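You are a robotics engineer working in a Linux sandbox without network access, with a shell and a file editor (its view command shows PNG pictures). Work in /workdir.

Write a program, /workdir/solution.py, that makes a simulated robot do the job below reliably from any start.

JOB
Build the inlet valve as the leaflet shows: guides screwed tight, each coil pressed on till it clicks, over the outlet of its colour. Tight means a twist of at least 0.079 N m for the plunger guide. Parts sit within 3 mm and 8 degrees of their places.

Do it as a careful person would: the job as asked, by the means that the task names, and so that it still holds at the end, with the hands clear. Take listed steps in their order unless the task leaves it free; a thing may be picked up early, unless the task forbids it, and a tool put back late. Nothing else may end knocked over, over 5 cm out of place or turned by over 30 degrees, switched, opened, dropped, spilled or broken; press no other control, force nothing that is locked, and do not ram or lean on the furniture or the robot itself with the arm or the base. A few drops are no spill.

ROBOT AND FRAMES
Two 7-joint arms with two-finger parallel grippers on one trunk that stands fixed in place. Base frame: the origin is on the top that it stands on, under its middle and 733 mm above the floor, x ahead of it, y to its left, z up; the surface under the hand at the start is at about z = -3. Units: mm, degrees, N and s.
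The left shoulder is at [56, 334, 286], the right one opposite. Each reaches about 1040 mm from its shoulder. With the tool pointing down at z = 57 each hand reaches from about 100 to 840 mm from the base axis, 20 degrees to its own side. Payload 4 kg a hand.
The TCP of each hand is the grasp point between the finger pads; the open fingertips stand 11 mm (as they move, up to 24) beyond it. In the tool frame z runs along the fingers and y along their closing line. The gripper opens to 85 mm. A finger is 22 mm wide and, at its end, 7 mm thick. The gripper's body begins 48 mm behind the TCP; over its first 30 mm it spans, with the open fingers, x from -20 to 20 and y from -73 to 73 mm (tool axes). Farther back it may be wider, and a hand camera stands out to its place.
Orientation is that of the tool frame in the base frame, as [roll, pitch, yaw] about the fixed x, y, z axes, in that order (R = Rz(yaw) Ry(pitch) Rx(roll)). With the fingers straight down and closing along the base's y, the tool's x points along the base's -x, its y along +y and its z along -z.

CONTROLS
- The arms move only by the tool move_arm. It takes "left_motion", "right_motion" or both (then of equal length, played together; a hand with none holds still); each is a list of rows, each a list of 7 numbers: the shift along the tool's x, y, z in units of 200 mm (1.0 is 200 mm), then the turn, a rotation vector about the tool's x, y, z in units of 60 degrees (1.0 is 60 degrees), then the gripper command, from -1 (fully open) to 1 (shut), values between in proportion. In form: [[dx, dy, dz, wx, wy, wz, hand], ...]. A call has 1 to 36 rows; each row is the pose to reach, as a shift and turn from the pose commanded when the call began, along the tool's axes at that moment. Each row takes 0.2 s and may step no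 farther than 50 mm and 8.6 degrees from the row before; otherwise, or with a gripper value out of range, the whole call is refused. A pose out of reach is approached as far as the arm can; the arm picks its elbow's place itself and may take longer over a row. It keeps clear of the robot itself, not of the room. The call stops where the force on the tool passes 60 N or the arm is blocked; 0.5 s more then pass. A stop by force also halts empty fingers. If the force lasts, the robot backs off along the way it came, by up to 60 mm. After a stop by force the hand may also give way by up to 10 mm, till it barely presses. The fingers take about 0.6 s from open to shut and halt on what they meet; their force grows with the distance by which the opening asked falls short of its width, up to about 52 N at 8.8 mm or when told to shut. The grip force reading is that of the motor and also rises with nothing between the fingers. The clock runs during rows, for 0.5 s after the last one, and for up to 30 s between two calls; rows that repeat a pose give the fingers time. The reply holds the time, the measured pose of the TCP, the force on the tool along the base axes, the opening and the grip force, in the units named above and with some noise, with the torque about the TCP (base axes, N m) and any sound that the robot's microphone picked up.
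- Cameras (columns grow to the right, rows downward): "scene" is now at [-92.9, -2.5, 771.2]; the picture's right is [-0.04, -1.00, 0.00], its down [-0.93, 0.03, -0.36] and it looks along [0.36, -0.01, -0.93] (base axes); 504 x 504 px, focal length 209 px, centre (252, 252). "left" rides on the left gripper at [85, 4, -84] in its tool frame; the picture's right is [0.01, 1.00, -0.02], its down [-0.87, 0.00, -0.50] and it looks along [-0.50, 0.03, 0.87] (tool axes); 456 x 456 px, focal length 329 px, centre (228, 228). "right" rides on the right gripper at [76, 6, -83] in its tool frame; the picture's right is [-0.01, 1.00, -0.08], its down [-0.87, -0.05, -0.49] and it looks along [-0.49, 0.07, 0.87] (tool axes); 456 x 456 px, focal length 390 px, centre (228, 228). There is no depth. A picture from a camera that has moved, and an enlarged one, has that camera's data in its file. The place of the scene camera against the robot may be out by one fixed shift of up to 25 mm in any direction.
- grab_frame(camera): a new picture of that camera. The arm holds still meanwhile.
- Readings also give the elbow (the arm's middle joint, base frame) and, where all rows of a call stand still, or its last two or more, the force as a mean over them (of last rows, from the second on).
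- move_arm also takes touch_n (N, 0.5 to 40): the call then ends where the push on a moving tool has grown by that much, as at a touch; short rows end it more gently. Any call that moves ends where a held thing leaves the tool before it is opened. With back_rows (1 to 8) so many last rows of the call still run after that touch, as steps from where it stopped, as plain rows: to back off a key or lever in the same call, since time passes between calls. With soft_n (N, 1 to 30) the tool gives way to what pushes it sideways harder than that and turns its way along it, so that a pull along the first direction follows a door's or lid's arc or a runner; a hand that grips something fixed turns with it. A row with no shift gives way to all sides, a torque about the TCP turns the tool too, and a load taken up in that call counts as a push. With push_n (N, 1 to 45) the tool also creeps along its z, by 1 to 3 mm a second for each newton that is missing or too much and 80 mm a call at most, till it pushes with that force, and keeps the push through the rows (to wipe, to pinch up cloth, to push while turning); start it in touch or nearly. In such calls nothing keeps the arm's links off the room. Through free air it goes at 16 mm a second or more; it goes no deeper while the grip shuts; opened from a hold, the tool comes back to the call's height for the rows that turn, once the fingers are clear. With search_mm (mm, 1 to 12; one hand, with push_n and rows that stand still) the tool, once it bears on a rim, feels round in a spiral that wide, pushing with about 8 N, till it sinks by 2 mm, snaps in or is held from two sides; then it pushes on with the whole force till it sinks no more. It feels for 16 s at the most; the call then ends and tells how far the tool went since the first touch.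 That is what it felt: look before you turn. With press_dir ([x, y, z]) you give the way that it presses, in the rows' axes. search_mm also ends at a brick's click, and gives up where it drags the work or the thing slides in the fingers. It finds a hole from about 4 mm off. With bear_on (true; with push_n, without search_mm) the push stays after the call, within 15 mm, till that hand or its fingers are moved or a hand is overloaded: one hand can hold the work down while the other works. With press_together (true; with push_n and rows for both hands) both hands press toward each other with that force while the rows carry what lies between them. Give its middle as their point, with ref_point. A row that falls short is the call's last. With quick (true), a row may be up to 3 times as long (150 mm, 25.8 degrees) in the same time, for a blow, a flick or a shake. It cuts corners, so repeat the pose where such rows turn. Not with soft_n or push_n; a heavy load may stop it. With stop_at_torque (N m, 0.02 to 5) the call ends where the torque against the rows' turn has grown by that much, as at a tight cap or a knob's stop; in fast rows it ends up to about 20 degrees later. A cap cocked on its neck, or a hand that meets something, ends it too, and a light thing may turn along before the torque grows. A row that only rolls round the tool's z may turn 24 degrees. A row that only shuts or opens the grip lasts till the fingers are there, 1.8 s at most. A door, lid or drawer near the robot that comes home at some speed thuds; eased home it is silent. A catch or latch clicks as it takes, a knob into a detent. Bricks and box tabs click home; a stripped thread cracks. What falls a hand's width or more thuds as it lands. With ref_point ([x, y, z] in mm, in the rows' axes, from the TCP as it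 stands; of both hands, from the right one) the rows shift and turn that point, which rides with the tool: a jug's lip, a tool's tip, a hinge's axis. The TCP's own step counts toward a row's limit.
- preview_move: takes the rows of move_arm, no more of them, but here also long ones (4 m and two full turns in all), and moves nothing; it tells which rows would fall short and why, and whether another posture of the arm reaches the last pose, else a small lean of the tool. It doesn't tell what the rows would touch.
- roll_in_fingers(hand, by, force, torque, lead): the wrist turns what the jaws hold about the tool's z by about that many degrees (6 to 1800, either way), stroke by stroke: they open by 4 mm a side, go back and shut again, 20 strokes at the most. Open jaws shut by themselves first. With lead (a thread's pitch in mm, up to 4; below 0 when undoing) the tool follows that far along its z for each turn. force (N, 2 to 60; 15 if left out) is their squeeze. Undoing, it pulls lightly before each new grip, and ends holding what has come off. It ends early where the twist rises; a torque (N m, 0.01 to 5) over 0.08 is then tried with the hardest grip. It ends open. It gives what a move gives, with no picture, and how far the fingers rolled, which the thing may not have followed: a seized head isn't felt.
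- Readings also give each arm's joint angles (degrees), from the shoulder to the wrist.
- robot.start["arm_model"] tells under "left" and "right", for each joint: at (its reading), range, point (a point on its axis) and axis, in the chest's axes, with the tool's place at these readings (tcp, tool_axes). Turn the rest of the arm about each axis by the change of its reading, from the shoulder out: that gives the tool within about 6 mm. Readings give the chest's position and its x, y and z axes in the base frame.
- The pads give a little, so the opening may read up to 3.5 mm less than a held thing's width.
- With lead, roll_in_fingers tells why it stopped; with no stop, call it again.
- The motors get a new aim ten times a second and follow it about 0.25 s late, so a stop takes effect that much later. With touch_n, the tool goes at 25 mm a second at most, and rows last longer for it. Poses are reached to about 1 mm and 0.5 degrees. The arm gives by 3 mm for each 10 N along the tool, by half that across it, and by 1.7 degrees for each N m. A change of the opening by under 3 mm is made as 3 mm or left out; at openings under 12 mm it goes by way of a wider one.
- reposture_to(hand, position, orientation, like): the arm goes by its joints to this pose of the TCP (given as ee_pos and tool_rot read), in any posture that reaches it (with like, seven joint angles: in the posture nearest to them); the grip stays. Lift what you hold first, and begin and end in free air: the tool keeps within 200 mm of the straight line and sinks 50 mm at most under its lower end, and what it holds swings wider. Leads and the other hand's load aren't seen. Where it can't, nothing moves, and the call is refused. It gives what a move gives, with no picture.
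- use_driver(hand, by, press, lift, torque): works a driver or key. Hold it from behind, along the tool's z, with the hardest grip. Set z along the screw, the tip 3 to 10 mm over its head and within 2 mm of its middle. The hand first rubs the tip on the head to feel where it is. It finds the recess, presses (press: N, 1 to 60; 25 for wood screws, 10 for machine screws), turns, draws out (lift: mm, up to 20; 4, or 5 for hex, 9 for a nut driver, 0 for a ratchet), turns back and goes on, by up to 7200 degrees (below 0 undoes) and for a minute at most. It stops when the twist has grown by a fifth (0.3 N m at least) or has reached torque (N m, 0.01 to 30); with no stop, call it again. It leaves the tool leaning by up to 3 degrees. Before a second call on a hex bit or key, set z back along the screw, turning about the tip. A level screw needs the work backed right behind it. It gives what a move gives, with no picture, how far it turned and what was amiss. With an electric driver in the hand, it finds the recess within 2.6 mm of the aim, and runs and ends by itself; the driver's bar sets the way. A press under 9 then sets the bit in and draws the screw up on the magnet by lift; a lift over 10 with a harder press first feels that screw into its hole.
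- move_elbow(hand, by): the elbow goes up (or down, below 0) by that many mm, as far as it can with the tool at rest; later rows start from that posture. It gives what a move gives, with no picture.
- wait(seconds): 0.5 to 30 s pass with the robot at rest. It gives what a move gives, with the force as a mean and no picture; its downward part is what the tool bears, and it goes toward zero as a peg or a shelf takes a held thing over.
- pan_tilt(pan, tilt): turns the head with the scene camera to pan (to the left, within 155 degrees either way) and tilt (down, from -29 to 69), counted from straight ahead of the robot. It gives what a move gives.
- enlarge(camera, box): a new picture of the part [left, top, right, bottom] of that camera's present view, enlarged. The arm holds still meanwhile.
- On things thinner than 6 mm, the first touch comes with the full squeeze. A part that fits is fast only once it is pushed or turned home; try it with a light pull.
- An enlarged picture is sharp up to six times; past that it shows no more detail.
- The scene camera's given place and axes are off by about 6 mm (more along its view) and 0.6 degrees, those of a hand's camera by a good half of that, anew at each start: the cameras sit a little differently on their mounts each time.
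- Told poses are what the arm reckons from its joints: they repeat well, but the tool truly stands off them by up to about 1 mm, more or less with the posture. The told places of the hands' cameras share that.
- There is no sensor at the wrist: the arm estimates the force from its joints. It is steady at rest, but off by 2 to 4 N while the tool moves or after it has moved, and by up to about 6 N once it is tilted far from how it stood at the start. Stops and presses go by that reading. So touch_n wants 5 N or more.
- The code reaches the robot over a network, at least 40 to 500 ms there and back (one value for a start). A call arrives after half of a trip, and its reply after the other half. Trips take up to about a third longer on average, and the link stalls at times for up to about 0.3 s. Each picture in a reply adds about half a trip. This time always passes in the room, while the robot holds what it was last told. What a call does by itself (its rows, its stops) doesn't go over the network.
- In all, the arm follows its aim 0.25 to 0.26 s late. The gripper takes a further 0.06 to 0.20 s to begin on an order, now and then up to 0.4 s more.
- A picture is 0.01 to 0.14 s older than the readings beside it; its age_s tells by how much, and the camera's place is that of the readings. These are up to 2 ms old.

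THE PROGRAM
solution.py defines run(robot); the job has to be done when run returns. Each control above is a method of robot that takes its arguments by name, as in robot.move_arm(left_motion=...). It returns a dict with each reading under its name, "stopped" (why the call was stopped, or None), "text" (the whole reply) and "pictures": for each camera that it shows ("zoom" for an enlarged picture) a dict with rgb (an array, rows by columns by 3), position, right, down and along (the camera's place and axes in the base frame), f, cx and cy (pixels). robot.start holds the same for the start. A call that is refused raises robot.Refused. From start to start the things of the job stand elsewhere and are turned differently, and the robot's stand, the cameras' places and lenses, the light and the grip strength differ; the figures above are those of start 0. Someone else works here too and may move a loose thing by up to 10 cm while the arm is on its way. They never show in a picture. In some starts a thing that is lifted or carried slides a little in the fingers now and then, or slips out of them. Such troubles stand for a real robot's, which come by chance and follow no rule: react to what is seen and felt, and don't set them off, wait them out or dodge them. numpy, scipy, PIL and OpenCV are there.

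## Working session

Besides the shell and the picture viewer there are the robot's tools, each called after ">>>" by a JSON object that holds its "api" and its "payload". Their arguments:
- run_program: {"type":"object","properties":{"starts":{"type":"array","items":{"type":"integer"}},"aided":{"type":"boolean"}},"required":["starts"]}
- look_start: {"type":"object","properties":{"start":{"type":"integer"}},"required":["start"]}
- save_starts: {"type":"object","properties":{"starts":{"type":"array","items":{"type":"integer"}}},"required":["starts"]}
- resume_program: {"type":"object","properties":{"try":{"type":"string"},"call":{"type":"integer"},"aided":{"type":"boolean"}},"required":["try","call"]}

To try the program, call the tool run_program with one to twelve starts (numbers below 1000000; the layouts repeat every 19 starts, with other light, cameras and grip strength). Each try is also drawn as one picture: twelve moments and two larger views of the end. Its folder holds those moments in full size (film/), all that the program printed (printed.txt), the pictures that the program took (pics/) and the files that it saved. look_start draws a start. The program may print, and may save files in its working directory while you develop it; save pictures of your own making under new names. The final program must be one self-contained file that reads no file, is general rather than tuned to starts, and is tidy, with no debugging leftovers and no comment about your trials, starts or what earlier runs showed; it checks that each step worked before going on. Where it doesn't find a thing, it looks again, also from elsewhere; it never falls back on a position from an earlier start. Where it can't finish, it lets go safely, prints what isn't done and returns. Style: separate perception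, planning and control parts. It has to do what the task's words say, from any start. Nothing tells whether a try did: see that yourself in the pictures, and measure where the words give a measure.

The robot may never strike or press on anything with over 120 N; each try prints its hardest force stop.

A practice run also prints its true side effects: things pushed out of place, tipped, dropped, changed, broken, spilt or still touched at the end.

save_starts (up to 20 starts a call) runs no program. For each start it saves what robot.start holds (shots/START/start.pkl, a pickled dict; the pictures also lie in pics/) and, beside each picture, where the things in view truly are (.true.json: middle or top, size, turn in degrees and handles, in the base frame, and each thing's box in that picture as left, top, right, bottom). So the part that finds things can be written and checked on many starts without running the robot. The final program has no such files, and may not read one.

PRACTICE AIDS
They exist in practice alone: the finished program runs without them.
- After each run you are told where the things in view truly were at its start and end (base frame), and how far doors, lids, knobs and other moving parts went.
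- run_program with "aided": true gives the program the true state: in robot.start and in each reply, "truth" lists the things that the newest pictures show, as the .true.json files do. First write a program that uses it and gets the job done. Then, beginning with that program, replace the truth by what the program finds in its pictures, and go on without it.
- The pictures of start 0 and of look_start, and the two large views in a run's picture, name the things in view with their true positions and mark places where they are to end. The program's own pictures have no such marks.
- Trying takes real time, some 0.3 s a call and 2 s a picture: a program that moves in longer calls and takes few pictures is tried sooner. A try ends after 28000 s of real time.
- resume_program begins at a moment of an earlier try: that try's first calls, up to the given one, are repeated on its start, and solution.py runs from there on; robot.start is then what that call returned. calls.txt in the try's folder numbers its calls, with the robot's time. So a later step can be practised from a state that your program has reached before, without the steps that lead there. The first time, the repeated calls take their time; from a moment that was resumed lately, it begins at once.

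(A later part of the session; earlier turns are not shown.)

```bash
cd /workdir && cat src/c_core.py src/c2_find.py
```

```text
# ======================================================================== perception


class View:
    """A picture with the place of its camera. `cover` lists (model, pose) of things that may block the sight."""
    TONES = np.array([[0.33, 0.33, 0.33], [1.0, -1.0, 0.0], [0.4, 0.4, -0.8]], np.float32)

    def __init__(self, rgb, camera, f, centre, cover=()):
        self.rgb, self.camera, self.f, self.centre = np.asarray(rgb, np.float32), camera, f, np.asarray(centre, float)
        self.told, self.cover = camera, list(cover)
        self.size = np.array(self.rgb.shape[1::-1])
        self.tones = np.log(cv2.GaussianBlur(self.rgb, (0, 0), 0.7) + 0.25 * self.rgb.mean() + 1.0) @ self.TONES.T

    @staticmethod
    def of(picture):
        axes = Rotation.from_matrix(np.array([picture["right"], picture["down"], picture["along"]], float).T)
        return View(picture["rgb"], Pose(np.array(picture["position"], float), axes.as_matrix()), picture["f"],
                    (picture["cx"] - 0.5, picture["cy"] - 0.5))

    def project(self, points):
        local = self.camera.to_local(points)
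        return self.centre + self.f * local[..., :2] / np.maximum(local[..., 2:], 1.0)

    def on_plane(self, pixels, height, up=Z):
        """Where the lines of sight through these pixels meet the plane at a height along `up`."""
        xy = (np.asarray(pixels, float) - self.centre) / self.f
        rays = np.concatenate([xy, np.ones(xy.shape[:-1] + (1,))], -1) @ self.camera.R.T
        return self.camera.p + rays * (height - self.camera.p @ up) / np.minimum(rays @ up, -1e-3)[..., None]

    def pixels_per_mm(self, point):
        return self.f / max(self.camera.to_local(point)[2], 1.0)

    def holds(self, pixels, border=2.0):
        return np.all((pixels > border) & (pixels < self.size - 1 - border), axis=-1)

    def levelled(self, z, scale, low, high):
        """The same sight redrawn as from straight above: a rectangle on the level z, at `scale` pixels a mm."""
        eye = self.camera.p
        camera, f, centre = Pose(eye, np.array([-Y, -X, -Z]).T), scale * (eye[2] - z), scale * (high - eye[:2])[::-1]
        rows, cols = np.indices(np.ceil(scale * (high - low)).astype(int))
        pixels = self.project(np.dstack([high[0] - rows / scale, high[1] - cols / scale, np.full(rows.shape, z)]))
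        shrink = self.f / (eye[2] - z) / scale
        source = cv2.GaussianBlur(self.rgb, (0, 0), 0.35 * shrink) if shrink > 1.5 else self.rgb
        rgb = cv2.remap(source, pixels.astype(np.float32), None, cv2.INTER_LINEAR, borderMode=cv2.BORDER_REPLICATE)
        view = View(rgb, camera, f, centre)
        view.shown = self.holds(pixels, 0.0)
        return view

    def shrunk(self, size):
        share = size / self.size[0]
        rgb = cv2.resize(self.rgb, (size, size), interpolation=cv2.INTER_AREA)
        return View(rgb, self.camera, share * self.f, share * (self.centre + 0.5) - 0.5, self.cover)

    def cropped(self, corner, size):
        rgb = cv2.getRectSubPix(self.rgb, (size, size), tuple(corner + (size - 1) / 2))
        return View(rgb, self.camera, self.f, self.centre - corner)

    def silhouette(self, model, pose, grow=0):
        mask = np.zeros(self.size[::-1], np.uint8)
        for hull in model.hulls:
            points = pose.to_world(hull)
            if self.camera.to_local(points)[:, 2].min() > 5.0:
                cv2.fillConvexPoly(mask, cv2.convexHull(np.rint(8 * self.project(points)).astype(np.int32)), 1, shift=3)
        return (cv2.dilate(mask, disc(grow)) if grow else mask) > 0

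    def clear(self, points, of=None):
        """Which points lie in the picture with nothing in front of them; `of` is the model that they belong to."""
        shown = self.holds(self.project(points))
        for other, at in self.cover:
            if other is not of and shown.any():
                shown[shown] = ~other.hides(at.to_local(points[shown]), at.to_local(self.camera.p))
        return shown

    def outline(self, model, pose, spacing):
        """The model's visible edge points (model frame), their pixels, and the edges' normals in the picture."""
        points, tangents = model.edges(pose.to_local(self.camera.p), spacing)
        shown = self.clear(pose.to_world(points), model)
        points, tangents = points[shown], tangents[shown]
        pixels = self.project(pose.to_world(points))
        along = unit(self.project(pose.to_world(points + 0.1 * tangents)) - pixels)
        return points, pixels, along[:, ::-1] * [1, -1]

    @cached_property
    def edge_field(self):
        """Edge directions as doubled-angle vectors, of a length near 1 at a clear edge."""
        gx, gy = (cv2.Sobel(self.tones, -1, *d, scale=0.125) for d in ((1, 0), (0, 1)))
        xx, xy, yy = ((a * b).sum(axis=2) for a, b in ((gx, gx), (gx, gy), (gy, gy)))
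        floor = max(0.02 ** 2, 6.0 * float(np.median(xx + yy)))
        return cv2.GaussianBlur(np.dstack([xx - yy, 2 * xy]) / (xx + yy + floor)[..., None], (0, 0), 0.6)

    def edge_template(self, model, pose, spacing, below=np.inf):
        """The model's edges under a height, in the form of the edge field."""
        points, pixels, normals = self.outline(model, pose, spacing)
        keep = pose.to_world(points)[:, 2] < below
        (cols, rows), (nx, ny) = np.rint(pixels[keep]).astype(int).T, normals[keep].T
        template = np.zeros_like(self.edge_field)
        np.add.at(template, (rows, cols), np.column_stack([nx * nx - ny * ny, 2 * nx * ny]) / max(keep.sum(), 1))
        return template

    def matches(self, image, template, point, reach, count=1, up=Z):
        """Slides a template over an image by up to `reach` mm: the best level shifts of `point`, with scores."""
        steps = int(np.ceil(reach * self.pixels_per_mm(point)))
        left, top, width, height = cv2.boundingRect(template.any(axis=2).astype(np.uint8))
        window = cv2.warpAffine(image, np.float32([[1, 0, steps - left], [0, 1, steps - top]]),
                                (width + 2 * steps, height + 2 * steps), flags=cv2.INTER_NEAREST)
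        for rank in range(count if width else 0):
            if not rank:
                scores = cv2.matchTemplate(window, template[top:top + height, left:left + width], cv2.TM_CCORR)
            _, score, _, best = cv2.minMaxLoc(scores)
            cv2.circle(scores, best, 10, -1.0, -1)
            yield self.on_plane(self.project(point) + best - steps, point @ up, up) - point, score

    def nearest_edges(self, pixels, normals, reach):
        """For each point the step along its normal (pixels) to the best edge within reach, and its clearness."""
        pitch = max(0.5, reach / 12.0)
        steps = np.arange(-np.ceil(reach / pitch) - 2, np.ceil(reach / pitch) + 3) * pitch
        line = pixels[:, None] + steps[:, None] * normals[:, None]
        aside = (normals[:, ::-1] * [1, -1])[:, None]
        left, profile, right = (cv2.remap(self.tones, (line + k * aside).astype(np.float32), None, cv2.INTER_CUBIC,
                                          borderMode=cv2.BORDER_REPLICATE) for k in (-1.5, 0.0, 1.5))
        profile = (left + profile + right) / 3.0
        slope = norm(profile[:, 2:] - profile[:, :-2]) / (2 * pitch)
        before, middle, after = slope[:, :-2], slope[:, 1:-1], slope[:, 2:]
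        clearness = middle ** 2 / (middle ** 2 + norm(right - left)[:, 2:-2] ** 2 + 0.015 ** 2)
        clearness *= (middle >= before) & (middle > after)
        best = np.arange(len(pixels)), (middle * clearness * np.exp(-(steps[2:-2] / reach) ** 2)).argmax(axis=1)
        bend = np.minimum(before[best] - 2 * middle[best] + after[best], -1e-9)
        offset = steps[2:-2][best[1]] + pitch * np.clip(0.5 * (before[best] - after[best]) / bend, -0.5, 0.5)
        return offset, clearness[best]


def disc(radius):
    return cv2.getStructuringElement(cv2.MORPH_ELLIPSE, (2 * int(radius) + 1,) * 2)


def weakest_share(normals, found):
    """The share of some edge points that were found, for the direction across them in which it is least."""
    spread = normals.T @ normals
    return float(eigvalsh(normals.T @ (found[:, None] * normals), spread + 0.01 * np.trace(spread) * np.eye(2))[0])


def fit_pose(view, model, pose, shift, rotation, frame=np.eye(3), reaches=(1.5, 0.8, 0.4, 0.3), spacing=0.8):
    """Fits a model's edges to a view. Returns its pose and the share of its edges that were found there.

    `shift` and `rotation` say how far it is expected to stray along and about the frame's axes; `reaches`
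    how far an edge is sought in each round.
    """
    middle = pose.to_world(model.middle)
    scale = view.pixels_per_mm(middle)
    stiffness = np.diag((0.3 / np.maximum([*shift, *rotation], 1e-3)) ** 2)

    def moved(x):
        R = from_rotvec(frame @ x[3:])
        return Pose(middle + frame @ x[:3] + R @ (pose.p - middle), R @ pose.R)

    def misses(x):
        return (np.sum((view.project(moved(x).to_world(points)) - pixels) * normals, axis=1) - offset) / scale

    x = np.zeros(6)
    for reach in reaches:
        points, pixels, normals = view.outline(model, moved(x), spacing)
        if len(points) < 12:
            return pose, 0.0
        offset, clearness = view.nearest_edges(pixels, normals, max(reach * scale, 1.5))
        grain, miss, step = max(0.25 * reach, 0.15, 0.4 / scale), misses(x), np.zeros(6)
        J = np.column_stack([(misses(x + 0.01 * e) - miss) / 0.01 for e in np.eye(6)])
        for widen in (4.0, 2.0, 1.5, 1.0, 1.0):
            weight = clearness / (1.0 + ((miss + J @ step) / (widen * grain)) ** 2) ** 2
            step = -np.linalg.solve(J.T @ (weight[:, None] * J) + stiffness, J.T @ (weight * miss) + stiffness @ x)
        x = x + step
    return moved(x), weakest_share(normals, clearness * (np.abs(miss + J @ step) < 2.0 * grain))


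WORK_LOW, WORK_HIGH = np.array([-260.0, -640.0]), np.array([800.0, 640.0])
HUES = {"red": (-40, 14), "orange": (14, 45), "green": (85, 180), "blue": (180, 265)}
COARSE = dict(reaches=(6.0, 3.0, 1.5, 1.0, 0.7), spacing=2.0)
FINE = dict(reaches=(1.0, 0.7, 0.5, 0.4), spacing=0.5)
CLEAR, LIKELY = 0.6, 0.42      # shares of a part's edges that show where it is


@dataclass(eq=False)
class Part:
    """A loose part as it was last seen; `tilt` names the face that it rests on."""
    kind: Kind
    colour: str
    pose: Pose
    tilt: float
    score: float

    @property
    def middle(self):
        return self.kind.middle(self.pose)


def best_of(scored, count=1):
    """The pairs (thing, score) with the highest scores."""
    return sorted(scored, key=lambda item: -item[1])[:count]


def find_fixture(view, model, around, reach, yaws, lean=ORIGIN):
    """Searches the table around a pose for a large thing: by its low edges first, then by all of them."""
    table = around.p[2]
    coarse, fine = (view.levelled(table, scale, WORK_LOW, WORK_HIGH) for scale in (0.3, 0.6))
    for other, at in view.cover:
        coarse.edge_field[coarse.silhouette(other, at, 4)] = 0.0
    guesses = []
    for yaw in yaws:
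        pose = around.nudged((0, 0, 0), yaw * Z) @ lean
        template = coarse.edge_template(model, pose, 3.0, below=table + 60.0)
        guesses += [(pose.shifted(shift), score)
                    for shift, score in coarse.matches(coarse.edge_field, template, pose.p, reach, 4)]
    guesses = [(pose.shifted(shift), score) for pose, _ in best_of(guesses, 60)
               for shift, score in fine.matches(fine.edge_field, fine.edge_template(model, pose, 3.0), pose.p, 20.0)]
    fits = [fit_pose(view, model, pose, (20, 20, 0), (0, 0, 10), **COARSE) for pose, _ in best_of(guesses, 5)]
    return best_of(fits)[0]


def find_near(view, model, pose, reach):
    """The pose in which a fixture appears to a camera whose place is only roughly known."""
    flat = view.levelled(pose.p[2], 0.6, pose.p[:2] - 220.0, pose.p[:2] + 220.0)
    flat.edge_field[~flat.shown] = 0.0
    guesses = [(at.shifted(shift), score) for at in (pose.shifted(rise * Z) for rise in (-12.0, 0.0, 12.0))
               for shift, score in flat.matches(flat.edge_field, flat.edge_template(model, at, 2.0), at.p, reach)]
    fits = [fit_pose(view, model, at, (10, 10, 10), (0.5, 0.5, 3), reaches=(4, 2.5, 1.5, 1, 0.6, 0.4), spacing=1.5)
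            for at, _ in guesses]
    return best_of(fits + [(pose, 0.0)])[0]


def hand_eye(sightings, valve, level):
    """The error of a hand camera's told place and the valve's true pose, from views of it in several postures.

    Each sighting is a view and the valve's pose as it appears there; `level` is the table's height.
    """
    spots = [view.outline(VALVE, seen, 10.0)[0] for view, seen in sightings]

    def misses(x):
        error, pose = ORIGIN.nudged(x[:3], x[3:6]), valve.nudged(x[6:9], x[9] * Z)
        out = [x[:6] / (3.0, 3.0, 5.0, 0.3, 0.3, 0.3), [20.0 * (pose.p[2] - level)]]
        for (view, seen), points in zip(sightings, spots):
            measured = view.camera.to_local(seen.to_world(points))
            expected = (view.told @ error).to_local(pose.to_world(points))
            out.append((expected[:, :2] * measured[:, 2:] / expected[:, 2:] - measured[:, :2]).ravel())
        return np.concatenate(out)

    x = least_squares(misses, np.zeros(10)).x
    return ORIGIN.nudged(x[:3], x[3:6]), valve.nudged(x[6:9], x[9] * Z)


def hues_of(pixels):
    hue, saturation, _ = cv2.cvtColor(np.float32(pixels)[None], cv2.COLOR_RGB2HSV)[0].T
    return (hue + 60.0) % 360.0 - 60.0, saturation


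def colour_of(pixels):
    """The name of the colour that most of these RGB pixels have."""
    hue, saturation = hues_of(pixels)
    strong = saturation > np.where((hue > 85) & (hue < 265), 0.35, 0.55)
    shares = {name: np.mean(strong & (hue > low) & (hue <= high)) for name, (low, high) in HUES.items()}
    name = max(shares, key=shares.get)
    return name if shares[name] > 0.3 else "plain"


def outlet_colours(views, valve):
    """The colour of each seat's outlet collar."""
    patch = Box(COLLAR - (2.0, 3.0, 0.1), COLLAR + (2.0, 3.0, 0.1)).surface(1.0)
    seen = []
    for seat in SEATS:
        points = valve.to_world(seat + patch)
        rgb = np.vstack([view.rgb[tuple(np.int32(view.project(points[view.clear(points)])).T[::-1])]
                         for view in views]).mean(axis=0)
        seen.append(dict(zip(("red", "green", "blue"), rgb / rgb.sum())))
    return max(permutations(COIL.colours), key=lambda order: sum(s[colour] for s, colour in zip(seen, order)))


def standing_out(flat, ground, scale):
    """Which pixels of a level surface differ clearly from the surface's own colour around them."""
    light = np.log(cv2.GaussianBlur(flat.rgb, (0, 0), 0.7 * scale) + 4.0)
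    tones = np.dstack([light.mean(axis=2), -np.diff(light, axis=2)])
    off_centre = norm(np.argwhere(ground) - flat.size[::-1] / 2)
    tones -= np.median(tones[ground][off_centre <= np.percentile(off_centre, 30)], axis=0)
    deviation = 3.0 * norm(tones / (0.6, 0.15, 0.15))
    for _ in range(2):
        plain = ground & (deviation < 3.0)
        if plain.sum() < 50:
            break
        weighted = cv2.resize(np.dstack([tones, np.ones_like(tones[..., 0])]) * plain[..., None], None,
                              fx=0.125, fy=0.125, interpolation=cv2.INTER_AREA)
        around = cv2.resize(cv2.GaussianBlur(weighted, (0, 0), 2.5 * scale), flat.size)
        excess = tones - around[..., :3] / (around[..., 3:] + 1e-4)
        scatter = np.cov(excess[plain][::5].T) + np.diag([0.12, 0.012, 0.015]) ** 2
        deviation = norm(excess @ np.linalg.cholesky(np.linalg.inv(scatter)))
    return ground & (deviation > 6.0)


class PartFinder:
    """Finds the loose parts that a view shows within a rectangle of the table."""
    PATCH, LARGEST = 60.0, 140.0

    def __init__(self, view, scene, low, high, scale):
        self.view, self.scene, self.scale = view, scene, scale
        self.flat = flat = view.levelled(scene.table, scale, low, high)
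        self.free = flat.shown.copy()
        for model, pose in view.cover:
            self.free &= ~flat.silhouette(model, pose, 2.0 * scale)
        self.board, rack = flat.silhouette(BOARD, scene.valve), flat.silhouette(RACK, scene.rack)
        self.odd, self.known = np.zeros_like(self.free), np.zeros_like(self.free)
        for ground in (self.board, ~self.board & ~rack):
            inner = self.free & (cv2.erode(np.uint8(ground), disc(1.5 * scale)) > 0)
            if inner.sum() > 600 * scale ** 2:
                self.odd |= standing_out(flat, inner, scale)
                self.known |= inner
        _, labels, stats, _ = self._blobs(self.odd)
        vast = (stats[:, 2:4].max(axis=1) > self.LARGEST * scale)[labels] & (labels > 0)
        self.known &= cv2.dilate(np.uint8(vast), disc(2 * scale)) == 0
        self.odd &= self.known

    def _blobs(self, mask):
        return cv2.connectedComponentsWithStats(cv2.morphologyEx(np.uint8(mask), cv2.MORPH_OPEN, disc(1.2 * self.scale)))

    def shows(self, points, room, bare=False):
        """Which points are in plain sight, or even on bare ground, with so many mm around them."""
        pixels = self.flat.project(points)
        inside = self.flat.holds(pixels)
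        cols, rows = np.int32(pixels[inside]).T
        depth = cv2.distanceTransform(np.pad(np.uint8(self.known & ~self.odd if bare else self.free), 1), cv2.DIST_L2, 3)
        inside[inside] = depth[rows + 1, cols + 1] > room * self.scale
        return inside

    def parts(self):
        """All that may be a part, each with a score near 1 where it is sure."""
        found, left = self._racked_plungers(), self.odd.copy()
        for part in found:
            left &= ~self.flat.silhouette(part.kind.model, part.pose, 3.0 * self.scale)
        for _ in range(30):
            count, labels, stats, _ = self._blobs(left)
            areas = stats[1:, cv2.CC_STAT_AREA] / self.scale ** 2
            if count < 2 or areas.max() < 20.0:
                break
            taken = blob = labels == areas.argmax() + 1
            for part, score in best_of(self._guesses(blob, left)):
                covered = self.flat.silhouette(part.kind.model, part.pose, 3.0 * self.scale)
                if score > 0.35 and (covered & blob).any():
                    found.append(part)
                    taken = covered
            left &= ~taken
        return found

    def _guesses(self, blob, left):
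        """Resting parts that may account for a blob, or for a piece of it."""
        depth = cv2.distanceTransform(np.uint8(blob), cv2.DIST_L2, 3)
        core = np.argwhere(depth >= 0.6 * depth.max())
        seed = core[norm(core - core.mean(axis=0)).argmin()][::-1]
        half = int(self.PATCH * self.scale)
        patch = self.flat.cropped(seed - half, 2 * half)
        evidence = np.float32(left) - np.float32(self.known & ~self.odd)
        image = np.dstack([patch.edge_field, cv2.getRectSubPix(evidence, patch.size, tuple(seed - 0.5))])
        around = cv2.circle(np.zeros(blob.shape, np.uint8), seed, half // 4, 1, -1) > 0
        colour, area = colour_of(self.flat.rgb[blob & around]), blob.sum() / self.scale ** 2
        for kind, rise in product(KINDS, (0.0, BOARD_TOP) if (self.board & blob).any() else (0.0,)):
            if colour not in kind.colours or area < 0.2 * kind.body.radius * kind.length:
                continue
            level = self.scene.table + rise
            aim = self.flat.on_plane(seed, level + min(kind.length / 2, kind.body.radius))
            for tilt, spin in kind.rests:
                for yaw in range(0, 360, 15) if tilt % 180 or kind.terminals else (0,):
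                    pose = kind.resting(*aim[:2], level, yaw, tilt, spin)
                    for shift, score in patch.matches(image, self._template(patch, kind.model, pose), aim, 18.0):
                        score -= 0.05 * (tilt > 135)
                        if self.scene.over_board(aim + shift) == bool(rise):
                            yield Part(kind, colour, pose.shifted(shift), tilt, score), score

    def _template(self, patch, model, pose):
        inside = patch.silhouette(model, pose)
        grown = [cv2.dilate(np.uint8(inside), disc(mm * self.scale)) > 0 for mm in (1.5, 4.5)]
        rim = grown[1] & ~grown[0]
        region = inside / max(inside.sum(), 1) * 0.4 - rim / max(rim.sum(), 1) * 0.3
        return np.dstack([0.5 * patch.edge_template(model, pose, 1.5), np.float32(region)])

    def _racked_plungers(self):
        """Plungers that stand in the rack or on it, found by their edges alone."""
        rack, view = self.scene.rack, View(self.view.rgb, self.view.camera, self.view.f, self.view.centre)
        view.cover = self.view.cover + [(RACK, rack)]
        guesses = []
        for y in range(-64, 65, 16):
            pose = Pose(rack.to_world((0.0, y, RACK_FLOOR)))
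            if view.clear(pose.to_world([(0, 0, 10), (0, 0, 26)])).all():
                template = view.edge_template(PLUNGER.model, pose, 0.8)
                guesses += [(pose.shifted(shift), score)
                            for shift, score in view.matches(view.edge_field, template, pose.p, 10.0)]
        found = []
        for pose, _ in best_of(guesses, 6):
            pose, share = fit_pose(view, PLUNGER.model, pose, (2, 2, 0.3), (1, 1, 0))
            if share > 0.55 and all(norm(pose.p - part.pose.p) > 6.0 for part in found):
                found.append(Part(PLUNGER, "plain", pose, 0.0, 0.3 + share))
        left = len(SEATS) - sum(step.kind is PLUNGER for step in self.scene.fitted)
        return sorted(found, key=lambda part: -part.score)[:left]


def best_fit(view, kind, guesses, reach, shift, rotation, frame, up=Z):
    """Slides guesses at a part's pose to where they match a view, and fits the best of them."""
    slid = []
    for pose in guesses:
        template, middle = view.edge_template(kind.model, pose, 0.5), kind.middle(pose)
        matches = view.matches(view.edge_field, template, middle, reach, 2, up)
        slid += [(pose.shifted(by), score) for by, score in matches]
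    fits = [fit_pose(view, kind.model, pose, shift, rotation, frame, **FINE) for pose, _ in best_of(slid, 12)]
    return best_of(fits + [(guesses[0], 0.0)])[0]


def tipped(kind, pose, frame, turns):
    """A part's pose after each of some turns about its middle, given along the frame's axes."""
    pivot = Pose(kind.middle(pose), frame)
    return [pivot.nudged(ORIGIN.p, rotvec) @ pivot.inverse() @ pose for rotvec in turns]


def triangulate(views, points):
    """The point nearest to the views' lines of sight through these points."""
    rays = [unit(point - view.camera.p) for view, point in zip(views, points)]
    across = [np.eye(3) - np.outer(ray, ray) for ray in rays]
    return np.linalg.solve(sum(across), sum(matrix @ point for matrix, point in zip(across, points)))


def refine_resting(views, kind, pose, reach):
    """The exact pose of a part that is not held, and the share of its edges that show there.

    One view does for a part that rests as expected; two also tell whether it leans or lies higher.
    """
    frame, spin, shift = pose.R, 10.0 * bool(kind.terminals), (2.0, 2.0, 0.0)
    if abs(pose.axis[2]) < 0.7:
        frame, flat, free = turn(Z, Pose(ORIGIN.p, frame[:, ::-1]).yaw), (0.0, 0.3, 10.0), (spin, 3.0, 10.0)
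    else:
        flat, free = (0.5, 0.5, spin), (3.0, 3.0, spin)
    yaws = np.outer(np.unique(flat[2] * np.linspace(-1.2, 1.2, 9)), Z)
    level, share = best_fit(views[-1], kind, tipped(kind, pose, frame, yaws), reach, shift, flat, frame)
    if len(views) > 1:
        share = min(share, best_fit(views[-2], kind, [level], 0.6, shift, flat, frame)[1])
    if len(views) == 1 or share > CLEAR:
        return level, share
    leans = [ORIGIN.p, *(5.0 * circle(6)), *(11.0 * circle(12)), *(18.0 * circle(18)), *(26.0 * circle(24))]
    first = best_fit(views[-1], kind, tipped(kind, level, frame, leans), reach + 3.0, shift, free, frame)
    sight = unit(views[-1].camera.p - kind.middle(first[0]))
    second = best_fit(views[-2], kind, [first[0].shifted(mm * sight) for mm in range(-8, 15, 2)], 0.8, shift, free, frame)
    if min(first[1], second[1]) < share + 0.1:
        return level, share
    leaning = first[0].toward(second[0], 0.5)
    middle = triangulate(views[-2:], [kind.middle(second[0]), kind.middle(first[0])])
    return leaning.shifted(middle - kind.middle(leaning)), min(first[1], second[1])


def refine_held(view, kind, pose, tool, squash):
    """The exact pose of a part between the fingers, and the share of its edges that show there.

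    A soft part has lost the share `squash` of its width. One view cannot tell how far away the part is,
    so that is left as it was.
    """
    spin = 1.0 + 3.0 * bool(kind.terminals)
    pose = Pose(pose.p, pose.R - squash * np.outer(tool.R[:, 1], tool.R[:, 1] @ pose.R))
    fit = best_fit(view, kind, [pose], 1.5, (0.6, 0.4, 0.0), (0.2, 0.7, spin), tool.R, -tool.axis)
    if fit[1] < CLEAR:
        frame = swing(tool.axis, kind.middle(pose) - view.camera.p) @ tool.R
        guesses = [turned.shifted(mm * frame[:, 0]) for mm in range(-10, 11, 2)
                   for turned in tipped(kind, pose, frame, np.outer(range(-30, 31, 5), Y))]
        slid = best_fit(view, kind, guesses, 1.0, (1.0, 0.4, 0.0), (0.2, 3.0, spin), frame, -frame[:, 2])
        fit = slid if slid[1] > fit[1] + 0.12 else fit
    left, _, right = np.linalg.svd(fit[0].R)
    return Pose(fit[0].p, left @ right), fit[1]


class Scene:
    """What is known of the table and of the things on it."""
    SURE = 0.62

    def __init__(self, valve, leaflet):
        self.valve, self.leaflet, self.rack = valve, leaflet, None
        self.fitted, self.loose, self.hints, self.mistaken = {}, [], [], []
        self.bare, self.unseen = np.empty((0, 3)), np.empty((0, 3))
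        self.manifold, self.assembly = MANIFOLD, VALVE

    @property
    def table(self):
        return self.valve.p[2]

    def over_board(self, point):
        return BOARD.distance(self.valve.to_local(point) * (1, 1, 0) + Z) < 0.0

    def note_fitted(self, step, height):
        """Notes the height at which a step's part sits in the valve, or None where it does not."""
        self.fitted.pop(step, None)
        if height is not None:
            self.fitted[step] = [shape.moved(step.place + height * Z) for shape in step.kind.model.shapes]
        self.manifold = Model(*MANIFOLD.shapes, *(shape for shapes in self.fitted.values() for shape in shapes))
        self.assembly = Model(*BOARD.shapes, *self.manifold.shapes)

    def tall_things(self):
        return [(self.manifold, self.valve), (LEAFLET_BULK, self.leaflet), (MAST, ORIGIN)]

    def things(self, but=None):
        fixed = [(BOARD, self.valve), (WALL, self.leaflet @ LEAFLET_LEAN.inverse())]
        fixed += [(RACK, self.rack)] if self.rack else []
        return self.tall_things() + fixed + [(part.kind.model, part.pose) for part in self.loose if part is not but]

    def take_in(self, finder):
        """Replaces what was believed to lie in the finder's sight by what it sees there."""
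        found = [part for part in finder.parts() if part.score > 0.9 or not any(
            (part.kind, part.tilt) == (other.kind, other.tilt) and norm(part.middle - other.middle) < 10.0
            for other in self.mistaken)]
        sure = [part for part in found if part.score >= self.SURE]
        self.hints += [part.middle for part in found if part.score < self.SURE]
        self.loose = sure + [old for old in self.loose
                             if not finder.shows(old.middle[None], old.kind.model.radius)[0]
                             and all(norm(old.middle - new.middle) > 12.0 for new in sure)]
        self.unseen = self.unseen[~finder.shows(self.unseen, 10.0)]

    def dismiss(self, part):
        """Forgets what was taken for a part, and is wary of seeing the same again."""
        if part in self.loose:
            self.loose.remove(part)
            self.mistaken.append(part)

    def wanted(self, step):
        return [part for part in self.loose if part.kind is step.kind and part.colour == step.colour]
```

```bash
cd /workdir && cat src/d_kin.py src/d2_plan.py
```

```text
# ======================================================================== planning


class Kinematics:
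    """One arm as a chain of seven joints. Works on many postures at a time."""
    RADII = (68.0, 52.0, 46.0)
    LEAST_BEND = 14.0

    def __init__(self, start, side):
        model = start["arm_model"][side]
        chest = Pose(np.array(start["chest position"], float), np.array(start["chest axes"], float).T)
        self.low, self.high = np.array(model["range"], float).T
        self.low[3] = max(self.low[3], self.LEAST_BEND)
        self.at = np.array(model["at"], float)
        self.points = chest.to_world(model["point"])
        self.axes = unit(np.array(model["axis"]) @ chest.R.T)
        self.rest = Pose(chest.to_world(model["tcp"]), Rotation.from_matrix(
            chest.R @ np.array(model["tool_axes"], float).T).as_matrix())
        points, axes, tcp, tool = (a[0] for a in self.forward(np.zeros((1, 7))))
        self.base = points[0] * [1, 1, 0]
        self.shoulder = np.array([*points[0, :2], points[1, 2]])
        self.upper, self.fore = points[3, 2] - points[1, 2], points[5, 2] - points[3, 2]
        self.hand = tcp[2] - points[5, 2]
        self.signs = np.sign([axes[i, 1 if i % 2 else 2] for i in range(7)])
        self.upright_tool = tool
        self.pedestal = Model(Box(self.base - (58, 56, 10), self.base + (56, 56, 8)), Rod(self.base, self.shoulder, 52.0),
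                              Box(self.base + (-55, 0, 0), self.base + (-15, 70 * np.sign(self.base[1]), 50)))

    def forward(self, q):
        """Joint points, joint axes, TCP and tool axes for postures q (n by 7)."""
        R, t = np.tile(np.eye(3), (len(q), 1, 1)), np.zeros((len(q), 3))
        points, axes = [], []
        for i in range(7):
            points.append(R @ self.points[i] + t)
            axes.append(R @ self.axes[i])
            R = R @ turn(self.axes[i], q[:, i] - self.at[i])
            t = points[-1] - R @ self.points[i]
        return np.stack(points, 1), np.stack(axes, 1), R @ self.rest.p + t, R @ self.rest.R

    def tool(self, q):
        _, _, p, R = self.forward(np.asarray(q, float)[None])
        return Pose(p[0], R[0])

    def bulk(self, q):
        """The arm's base and links at a posture, as a model in the base frame."""
        points, _, tcp, tool = (a[0] for a in self.forward(np.asarray(q, float)[None]))
        ends = self.shoulder, points[3], points[5], tcp - 150.0 * tool[:, 2]
        return Model(*self.pedestal.shapes, *[Rod(a, b, r) for a, b, r in zip(ends, ends[1:], self.RADII)])

    def follow(self, q, p, R, steps=4):
        """The postures nearest to q that put the tool at (p, R), and whether each does."""
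        q = np.array(q, float)
        for step in range(steps + 1):
            points, axes, tcp, tool = self.forward(q)
            miss = np.hstack([(p - tcp) / 300.0, np.radians(to_rotvec(R @ tool.transpose(0, 2, 1)))])
            if step == steps:
                return q, norm(miss) < 0.003
            J = np.concatenate([np.cross(axes, tcp[:, None] - points) / 300.0, axes], 2)
            dq = J @ np.linalg.solve(J.transpose(0, 2, 1) @ J + 1e-4 * np.eye(6), miss[..., None])
            q += np.clip(np.degrees(dq[..., 0]), -20.0, 20.0)

    def solve(self, p, R, swivel):
        """Postures for tool poses (p, R), with the elbow swivelled from its highest place."""
        reach = p - self.hand * R[:, :, 2] - self.shoulder
        length, along = norm(reach)[:, None], unit(reach)
        foot = np.minimum((self.upper ** 2 - self.fore ** 2 + length ** 2) / (2 * length), self.upper - 1.0)
        up = unit(Z - along * along[:, 2:])
        a = np.radians(swivel)[:, None]
        elbow = foot * along + np.sqrt(self.upper ** 2 - foot ** 2) * (np.cos(a) * up + np.sin(a) * np.cross(along, up))
        upper, fore = unit(elbow), unit(reach - elbow)
        hinge = unit(np.cross(upper, fore))
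        frames = [np.stack([np.cross(hinge, link), hinge, link], 2) for link in (upper, fore)]
        wrist = frames[1].transpose(0, 2, 1) @ R @ self.upright_tool.T
        leans_back = np.sum(upper[:, :2] * along[:, :2], axis=1) < 0
        angles = np.column_stack([self._zyz(frames[0], leans_back), angle_between(upper, fore), self._zyz(wrist)])
        q, reached = self.follow(wrap(angles * self.signs), p, R)
        return wrap(q), reached

    def hanging(self, heading, radius, height):
        """The plain posture with the tool pointing down, at a heading and a distance from the arm's base."""
        R = turn(Z, heading)
        q, _ = self.solve((self.base + R @ (radius, 0.0, height))[None], (R @ DOWN)[None], [0.0])
        return np.append(q[0, :6], 140.0)

    @staticmethod
    def _zyz(M, flip=False):
        s = np.where(flip, -1.0, 1.0)
        return np.degrees(np.column_stack([np.arctan2(s * M[:, 1, 2], s * M[:, 0, 2]),
                                           s * np.arccos(np.clip(M[:, 2, 2], -1, 1)),
                                           np.arctan2(s * M[:, 2, 1], -s * M[:, 2, 0])]))

    def margin(self, q):
        """Degrees left to the nearest joint limit."""
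        return np.minimum(q - self.low, self.high - q).min(axis=-1)



WIDE_OPEN = 85.0
STAND_OFF = 110.0


@dataclass(eq=False)
class Option:
    """A pose for the tool, reached in a straight line from a waiting pose `back` from it."""
    tool: Pose
    cost: float = 0.0
    back: np.ndarray = field(default_factory=lambda: np.zeros(3))
    closed: float = WIDE_OPEN
    opening: float = WIDE_OPEN

    @property
    def waiting(self):
        return self.tool.shifted(self.back)


@dataclass(eq=False)
class Plan:
    """An option with the arm that takes it and that arm's posture at the waiting pose."""
    arm: "Arm"
    option: Option
    joints: np.ndarray
    cost: float


def pinches(tips, R, width, cost):
    """Options that bring the fingertips to a point, with more or less room beside the part."""
    for spare, dearer in ((14.0, 0.0), (6.0, 0.7)):
        yield Option(Pose(tips - fingertip(width) * R[:, 2], R), cost + dearer, -STAND_OFF * R[:, 2], width, width + spare)


def end_grasps(kind, pose, by_foot=False, leans=(0, 15, -15, 30, -30, 45, -45)):
    """Grasps along a part's axis: over its top, or over its foot."""
    spins = [side + off for side in (0, 180) for off in (0, 15, -15, 30, -30)] if kind.terminals else range(0, 360, 15)
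    width, height = (kind.foot_width, kind.waist - 4.0) if by_foot else (kind.width, kind.hold + 4.0)
    shallower = -kind.waist / 3 if by_foot else (kind.length - kind.hold) / 3
    for spin, lean, shallow, aside in product(spins, leans, (0, 1), (0.0, 4.0, -4.0)):
        R = turn(Z, spin) @ turn(Y, lean) @ (np.eye(3) if by_foot else DOWN)
        cost = (abs(lean) + 30 * (abs(lean) > 15)) / 7.0 + 1.5 * shallow + abs(aside) / 3.0
        cost += abs(wrap(2.0 * spin)) / 40.0 * bool(kind.terminals)
        tips = (height + shallow * shallower) * Z + R @ (aside, 0.0, 4.0)
        yield from pinches(pose.to_world(tips), pose.R @ R, width, cost)


def side_grasps(kind, pose):
    """Grasps across the foot of a lying part, which leave its top free for the other hand."""
    across = unit(np.cross(pose.axis, Z))
    frame = np.column_stack([pose.axis, across, np.cross(pose.axis, across)])
    for roll, pitch, half_turn, depth in product((0, 10, -10, 20, -20, 32, -32), (0, 13, -13, 26, -26, 40, -40),
                                                 (0, 180), (0.65, 0.45, 0.3)):
        R = frame @ turn(X, roll) @ turn(Y, pitch) @ turn(Z, half_turn)
        tips = pose.p + (kind.waist - 11.0) * pose.axis + depth * kind.foot_width / 2 * R[:, 2]
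        cost = angle_between(R[:, 2], -Z) / 20.0 + abs(pitch) / 15.0 + 5.0 * (0.65 - depth)
        yield from pinches(tips, R, kind.foot_width, cost)


def lengthwise_grasps(kind, pose):
    """Grasps by the two ends of a lying part, which serve only to move it to an easier place."""
    along = unit(pose.axis * (1, 1, 0))
    low = (pose.to_world(kind.model.corners) @ Z).min()
    middle = kind.middle(pose) * (1, 1, 0) + low * Z
    for lean, y in product((0, 15, -15, 30, -30, 42, -42), (along, -along)):
        R = np.column_stack([np.cross(y, -Z), y, -Z]) @ turn(Y, lean)
        tips = middle + (2.5 + 11.0 * abs(R[2, 0])) * Z + 3.0 * R[:, 2] * (1, 1, 0)
        yield from pinches(tips, R, kind.length + 1.0, 9.0 + abs(lean) / 10.0)


def grasps(part):
    if part.tilt == 0 or part.tilt > 135:
        return end_grasps(part.kind, part.pose, by_foot=part.tilt > 0)
    return [*side_grasps(part.kind, part.pose), *lengthwise_grasps(part.kind, part.pose)]


def placings(held, targets, rise):
    """Options that lower a held part onto each of the poses `targets`."""
    return [Option(target @ held.grip.inverse(), 0.0, rise * Z, held.width, held.width + 8.0) for target in targets]


def presentations(held, side):
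    """Options that hold a part out in free air with its top toward the other hand, on the `side` (sign of y)."""
    for x, y, heading, rise in product((260, 330, 400, 470), (-90, 0, 90), (0, 30, -30, 60, -60), (0, 20, 40, 60)):
        axis = turn(Z, 90.0 * side + heading) @ turn(Y, -rise) @ X
        R = swing(held.grip.axis, axis)
        aside = [v - axis * (v @ axis) for v in (R[:, 2], -Z)]
        if norm(aside[0]) > 0.2:
            R = turn(axis, np.degrees(np.arctan2(np.cross(*aside) @ axis, np.dot(*aside)))) @ R
        cost = (angle_between(R[:, 2], -Z) ** 2 + (90.0 - rise) ** 2 + heading ** 2) / 1000.0 + np.hypot(x - 380, y) / 100.0
        yield Option(Pose(np.array([x, y, 170.0]) - R @ held.grip.p, R), cost, -70.0 * R[:, 2], held.width, held.width + 8.0)


def viewpoints(point, distance, things, unlike=()):
    """Options from which a hand's camera has a clear sight of a point, and another one than some earlier views."""
    for yaw, lean in product(range(0, 360, 20), (0, 15, -15, -30, -45)):
        R = turn(Z, yaw) @ turn(Y, lean) @ DOWN
        eye = point - R @ turn(Y, -22.0) @ (distance * Z)
        if all(angle_between(eye - point, view.camera.p - point) > 30.0 for view in unlike) and not any(
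                model.hides(at.to_local([point + 8.0 * Z]), at.to_local(eye))[0] for model, at in things):
            yield Option(Pose(eye - R @ (80.0, 5.0, -84.0), R), abs(lean) / 25.0)


@lru_cache
def hand_points(closed, opening):
    """Points all over the hand for a range of openings, and the room that each needs around it."""
    boxes = list(enumerate(hand_model(opening).shapes)) + list(enumerate(hand_model(closed).shapes))[:2]
    grain = [(4.5, 0.0)] * 2 + [(7.0, 0.0)] * 2 + [(13.0, 3.0)] * 2 + [(17.0, 7.0)] * 7
    points = [box.surface(grain[i][0]) for i, box in boxes]
    return np.vstack(points), np.concatenate([np.full(len(p), grain[i][1]) for p, (i, _) in zip(points, boxes)])


class Planner:
    """Chooses among options and finds ways between postures that keep clear of everything."""
    SWIVELS = np.array([0.0, 25.0, -25.0, 50.0, -50.0, 80.0, -80.0])
    TRAVEL_HEIGHT, FAR = 230.0, 40.0

    def __init__(self, scene, arms):
        self.scene, self.arms = scene, arms
        self.failed = []

    def other(self, arm):
        return self.arms[arm is self.arms[0]]

    def gaps(self, points, room, things):
        """The least gap between each set of points and the things, after the room that the points need."""
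        room = np.broadcast_to(room, points.shape[:-1])
        gaps = np.where(points[..., 2] - room > self.scene.table + 0.5, self.FAR, 0.0)
        extent = Box(points.reshape(-1, 3).min(axis=0), points.reshape(-1, 3).max(axis=0))
        for model, pose in things:
            if extent.distance(pose.to_world(model.middle)) < model.radius + room.max() + self.FAR:
                local = pose.to_local(points)
                near = model.bounds.distance(local) - room < self.FAR
                if near.any():
                    gaps[near] = np.minimum(gaps[near], model.distance(local[near]) - room[near])
        return gaps.min(axis=-1)

    def link_gaps(self, arm, q, things):
        points, _, tcp, tool = arm.chain.forward(q)
        ends = (arm.chain.shoulder + points[:, 3]) / 2, points[:, 3], points[:, 5], tcp - 175.0 * tool[..., 2]
        line = np.concatenate([np.linspace(a, b, 7, axis=1) for a, b in zip(ends, ends[1:])], axis=1)
        return self.gaps(line, np.repeat(arm.chain.RADII, 7), things)

    def is_clear(self, arm, q, least):
        """Whether the whole arm, with what it holds, keeps a gap in all of these postures."""
        things = self.scene.things() + self.other(arm).bulk() + [(arm.chain.pedestal, ORIGIN)]
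        points, room = hand_points(*[round(arm.opening)] * 2)
        points, room = points[::3], room[::3]
        if arm.held:
            load = arm.held.grip.to_world(arm.held.part.kind.model.bounds.corners)
            points, room = np.vstack([points, load]), np.append(room, np.zeros(len(load)))
        _, _, tcp, tool = arm.chain.forward(q)
        hand = tcp[:, None] + points @ tool.transpose(0, 2, 1)
        return min(self.gaps(hand, room, things).min(), self.link_gaps(arm, q, things).min(),
                   hand[..., 2].min() - self.scene.table - 30.0) >= least

    def plans(self, options, arms, but=None, beside=None, least=1.0):
        """Yields workable plans, the better ones first. `but` is the part to be gripped, and `beside` the other
        arm's bulk where that arm is not parked."""
        options, ready = sorted(options, key=lambda option: option.cost), []
        things = self.scene.things(but) + (beside or []) + [(arm.chain.pedestal, ORIGIN) for arm in self.arms]
        for first in range(0, len(options), 48):
            batch = options[first:first + 48]
            free = [(option, gap) for option in batch if (gap := self._hand_gap(option, things)) >= least]
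            for arm in arms:
                parked = [] if beside else self.other(arm).bulk(self.other(arm).parking)
                usable = [(option, gap) for option, gap in free if self._hand_gap(option, parked) >= 5.0]
                ready += self._postures(arm, *zip(*usable), things + parked) if usable else []
            ready.sort(key=lambda plan: plan.cost)
            while ready and (first + 48 >= len(options) or ready[0].cost < batch[-1].cost + 2.5):
                yield ready.pop(0)

    def best(self, options, arms, **details):
        return next(self.plans(options, arms, **details), None)

    def _hand_gap(self, option, things):
        points, room = hand_points(round(option.closed), round(option.opening))
        shares = np.array([0.0, 0.15, 0.5, 1.0][:4 if option.back.any() else 1])
        swept = option.tool.to_world(points) + shares[:, None, None] * option.back
        return self.gaps(swept, room, things).min()

    def _postures(self, arm, options, gaps, things):
        """For each option that the arm can take, the plan with its best posture."""
        index, swivel = (a.ravel() for a in np.meshgrid(range(len(options)), self.SWIVELS))
        p, R, back = (np.array(a)[index] for a in zip(*((o.tool.p, o.tool.R, o.back) for o in options)))
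        q, works = arm.chain.solve(p, R, swivel)
        margin, room = np.inf, np.inf
        for share in (0.0, 0.5, 1.0):
            q, reached = arm.chain.follow(q, p + share * back, R)
            works, margin = works & reached, np.minimum(margin, arm.chain.margin(q))
            room = np.minimum(room, self.link_gaps(arm, q, things))
        cost = np.array([o.cost + self._failures(arm, o) + 0.6 * max(6.0 - gap, 0.0) for o, gap in zip(options, gaps)])
        cost = (cost[index] + (swivel / 40.0) ** 2 + np.maximum(20.0 - margin, 0.0) / 8.0 + (self.FAR - room) / 15.0
                + np.abs(q - arm.joints).max(axis=1) / 150.0)
        best = {index[i]: i for i in np.argsort(-cost) if works[i] and margin[i] > 4.0 and room[i] > 8.0}
        return [Plan(arm, options[k], q[i], cost[i]) for k, i in best.items()]

    def _failures(self, arm, option):
        return sum(4.0 for plan in self.failed if plan.arm is arm
                   and norm(plan.option.tool.p - option.tool.p) < 15.0 and plan.option.tool.turn_to(option.tool) < 20.0)

    def trace(self, arm, q, start, goal):
        """The postures on a straight line of the tool, for as long as the arm can follow it."""
        postures = [q]
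        for share in np.linspace(0, 1, 2 + int(max(norm(goal.p - start.p) / 25.0, start.turn_to(goal) / 8.0)))[1:]:
            pose = start.toward(goal, share)
            q, reached = arm.chain.follow(postures[-1][None], pose.p, pose.R, 3)
            if not reached[0] or arm.chain.margin(q)[0] < 3.0:
                break
            postures.append(q[0])
        return np.array(postures)

    def arrival(self, plan):
        return self.trace(plan.arm, plan.joints, plan.option.waiting, plan.option.tool)[-1]

    def can_go_straight(self, plan):
        arm, goal = plan.arm, plan.option.waiting
        postures = self.trace(arm, arm.joints, arm.tool, goal)
        end = arm.chain.tool(postures[-1])
        return (norm(end.p - goal.p) < 2.0 and end.turn_to(goal) < 1.0
                and np.abs(postures[-1] - plan.joints).max() < 45.0 and self.is_clear(arm, postures[1:], 5.0))

    def raised(self, arm, q):
        """The posture after lifting the tool as far toward the travelling height as it will go."""
        tool, ends = arm.chain.tool(q), [q]
        rise = self.TRAVEL_HEIGHT - tool.p[2]
        for aside in [ORIGIN.p, *(0.7 * circle(8))] if rise > 5.0 else []:
            postures = self.trace(arm, q, tool, tool.shifted(rise * (Z + aside)))
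            if len(postures) > 1 and self.is_clear(arm, postures[1:], 3.0):
                ends.append(postures[-1])
                if arm.chain.tool(ends[-1]).p[2] > self.TRAVEL_HEIGHT - 30.0 and self.is_clear(arm, postures[-1:], 15.0):
                    return ends[-1]
        return max(ends, key=lambda end: arm.chain.tool(end).p[2])

    def route(self, arm, goal):
        """Postures through which the arm can go by its joints to the goal, or None."""
        nodes = np.array([arm.joints, goal, *self._hubs(arm, goal)])
        cost = np.abs(nodes[:, None] - nodes).max(axis=2) + 15.0
        is_free = lru_cache(None)(lambda a, b: self._can_swing(arm, nodes[a], nodes[b]))
        while True:
            _, before = dijkstra(cost, indices=0, return_predecessors=True)
            if before[1] < 0:
                return None
            path = [1]
            while path[0]:
                path.insert(0, before[path[0]])
            swings = list(zip(path, path[1:]))
            blocked = next((ends for ends in reversed(swings) if not is_free(*ends)), None)
            if not blocked:
                return [q for a, b in swings for q in self._legs(arm, nodes[a], nodes[b])]
            cost[blocked] = cost[blocked[::-1]] = np.inf

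    def _hubs(self, arm, goal):
        """High postures around the arm's base, with the hand rolled as it is at either end of the way."""
        for heading, (radius, height) in product(range(-150, 151, 30), ((210, 400), (400, 380))):
            q = arm.chain.hanging(heading, radius, height)
            for roll in {arm.joints[6], goal[6]}:
                if self.is_clear(arm, np.append(q[:6], roll)[None], 20.0):
                    yield np.append(q[:6], roll)

    def _can_swing(self, arm, a, b):
        postures = np.linspace(a, b, 3 + int(np.abs(b - a).max() / 4.0))
        edge = 1 + len(postures) // 6
        return self.is_clear(arm, postures, 3.0) and self.is_clear(arm, postures[edge:-edge], 12.0)

    def _legs(self, arm, a, b):
        """A swing cut into legs on which the tool stays near the straight line."""
        tcp = arm.chain.forward(np.linspace(a, b, 9))[2]
        if Rod(tcp[0], tcp[-1] + 0.1).distance(tcp).max() < 120.0 and tcp[:, 2].min() > tcp[::8, 2].min() - 30.0:
            return [b]
        return self._legs(arm, a, (a + b) / 2) + self._legs(arm, (a + b) / 2, b)
```

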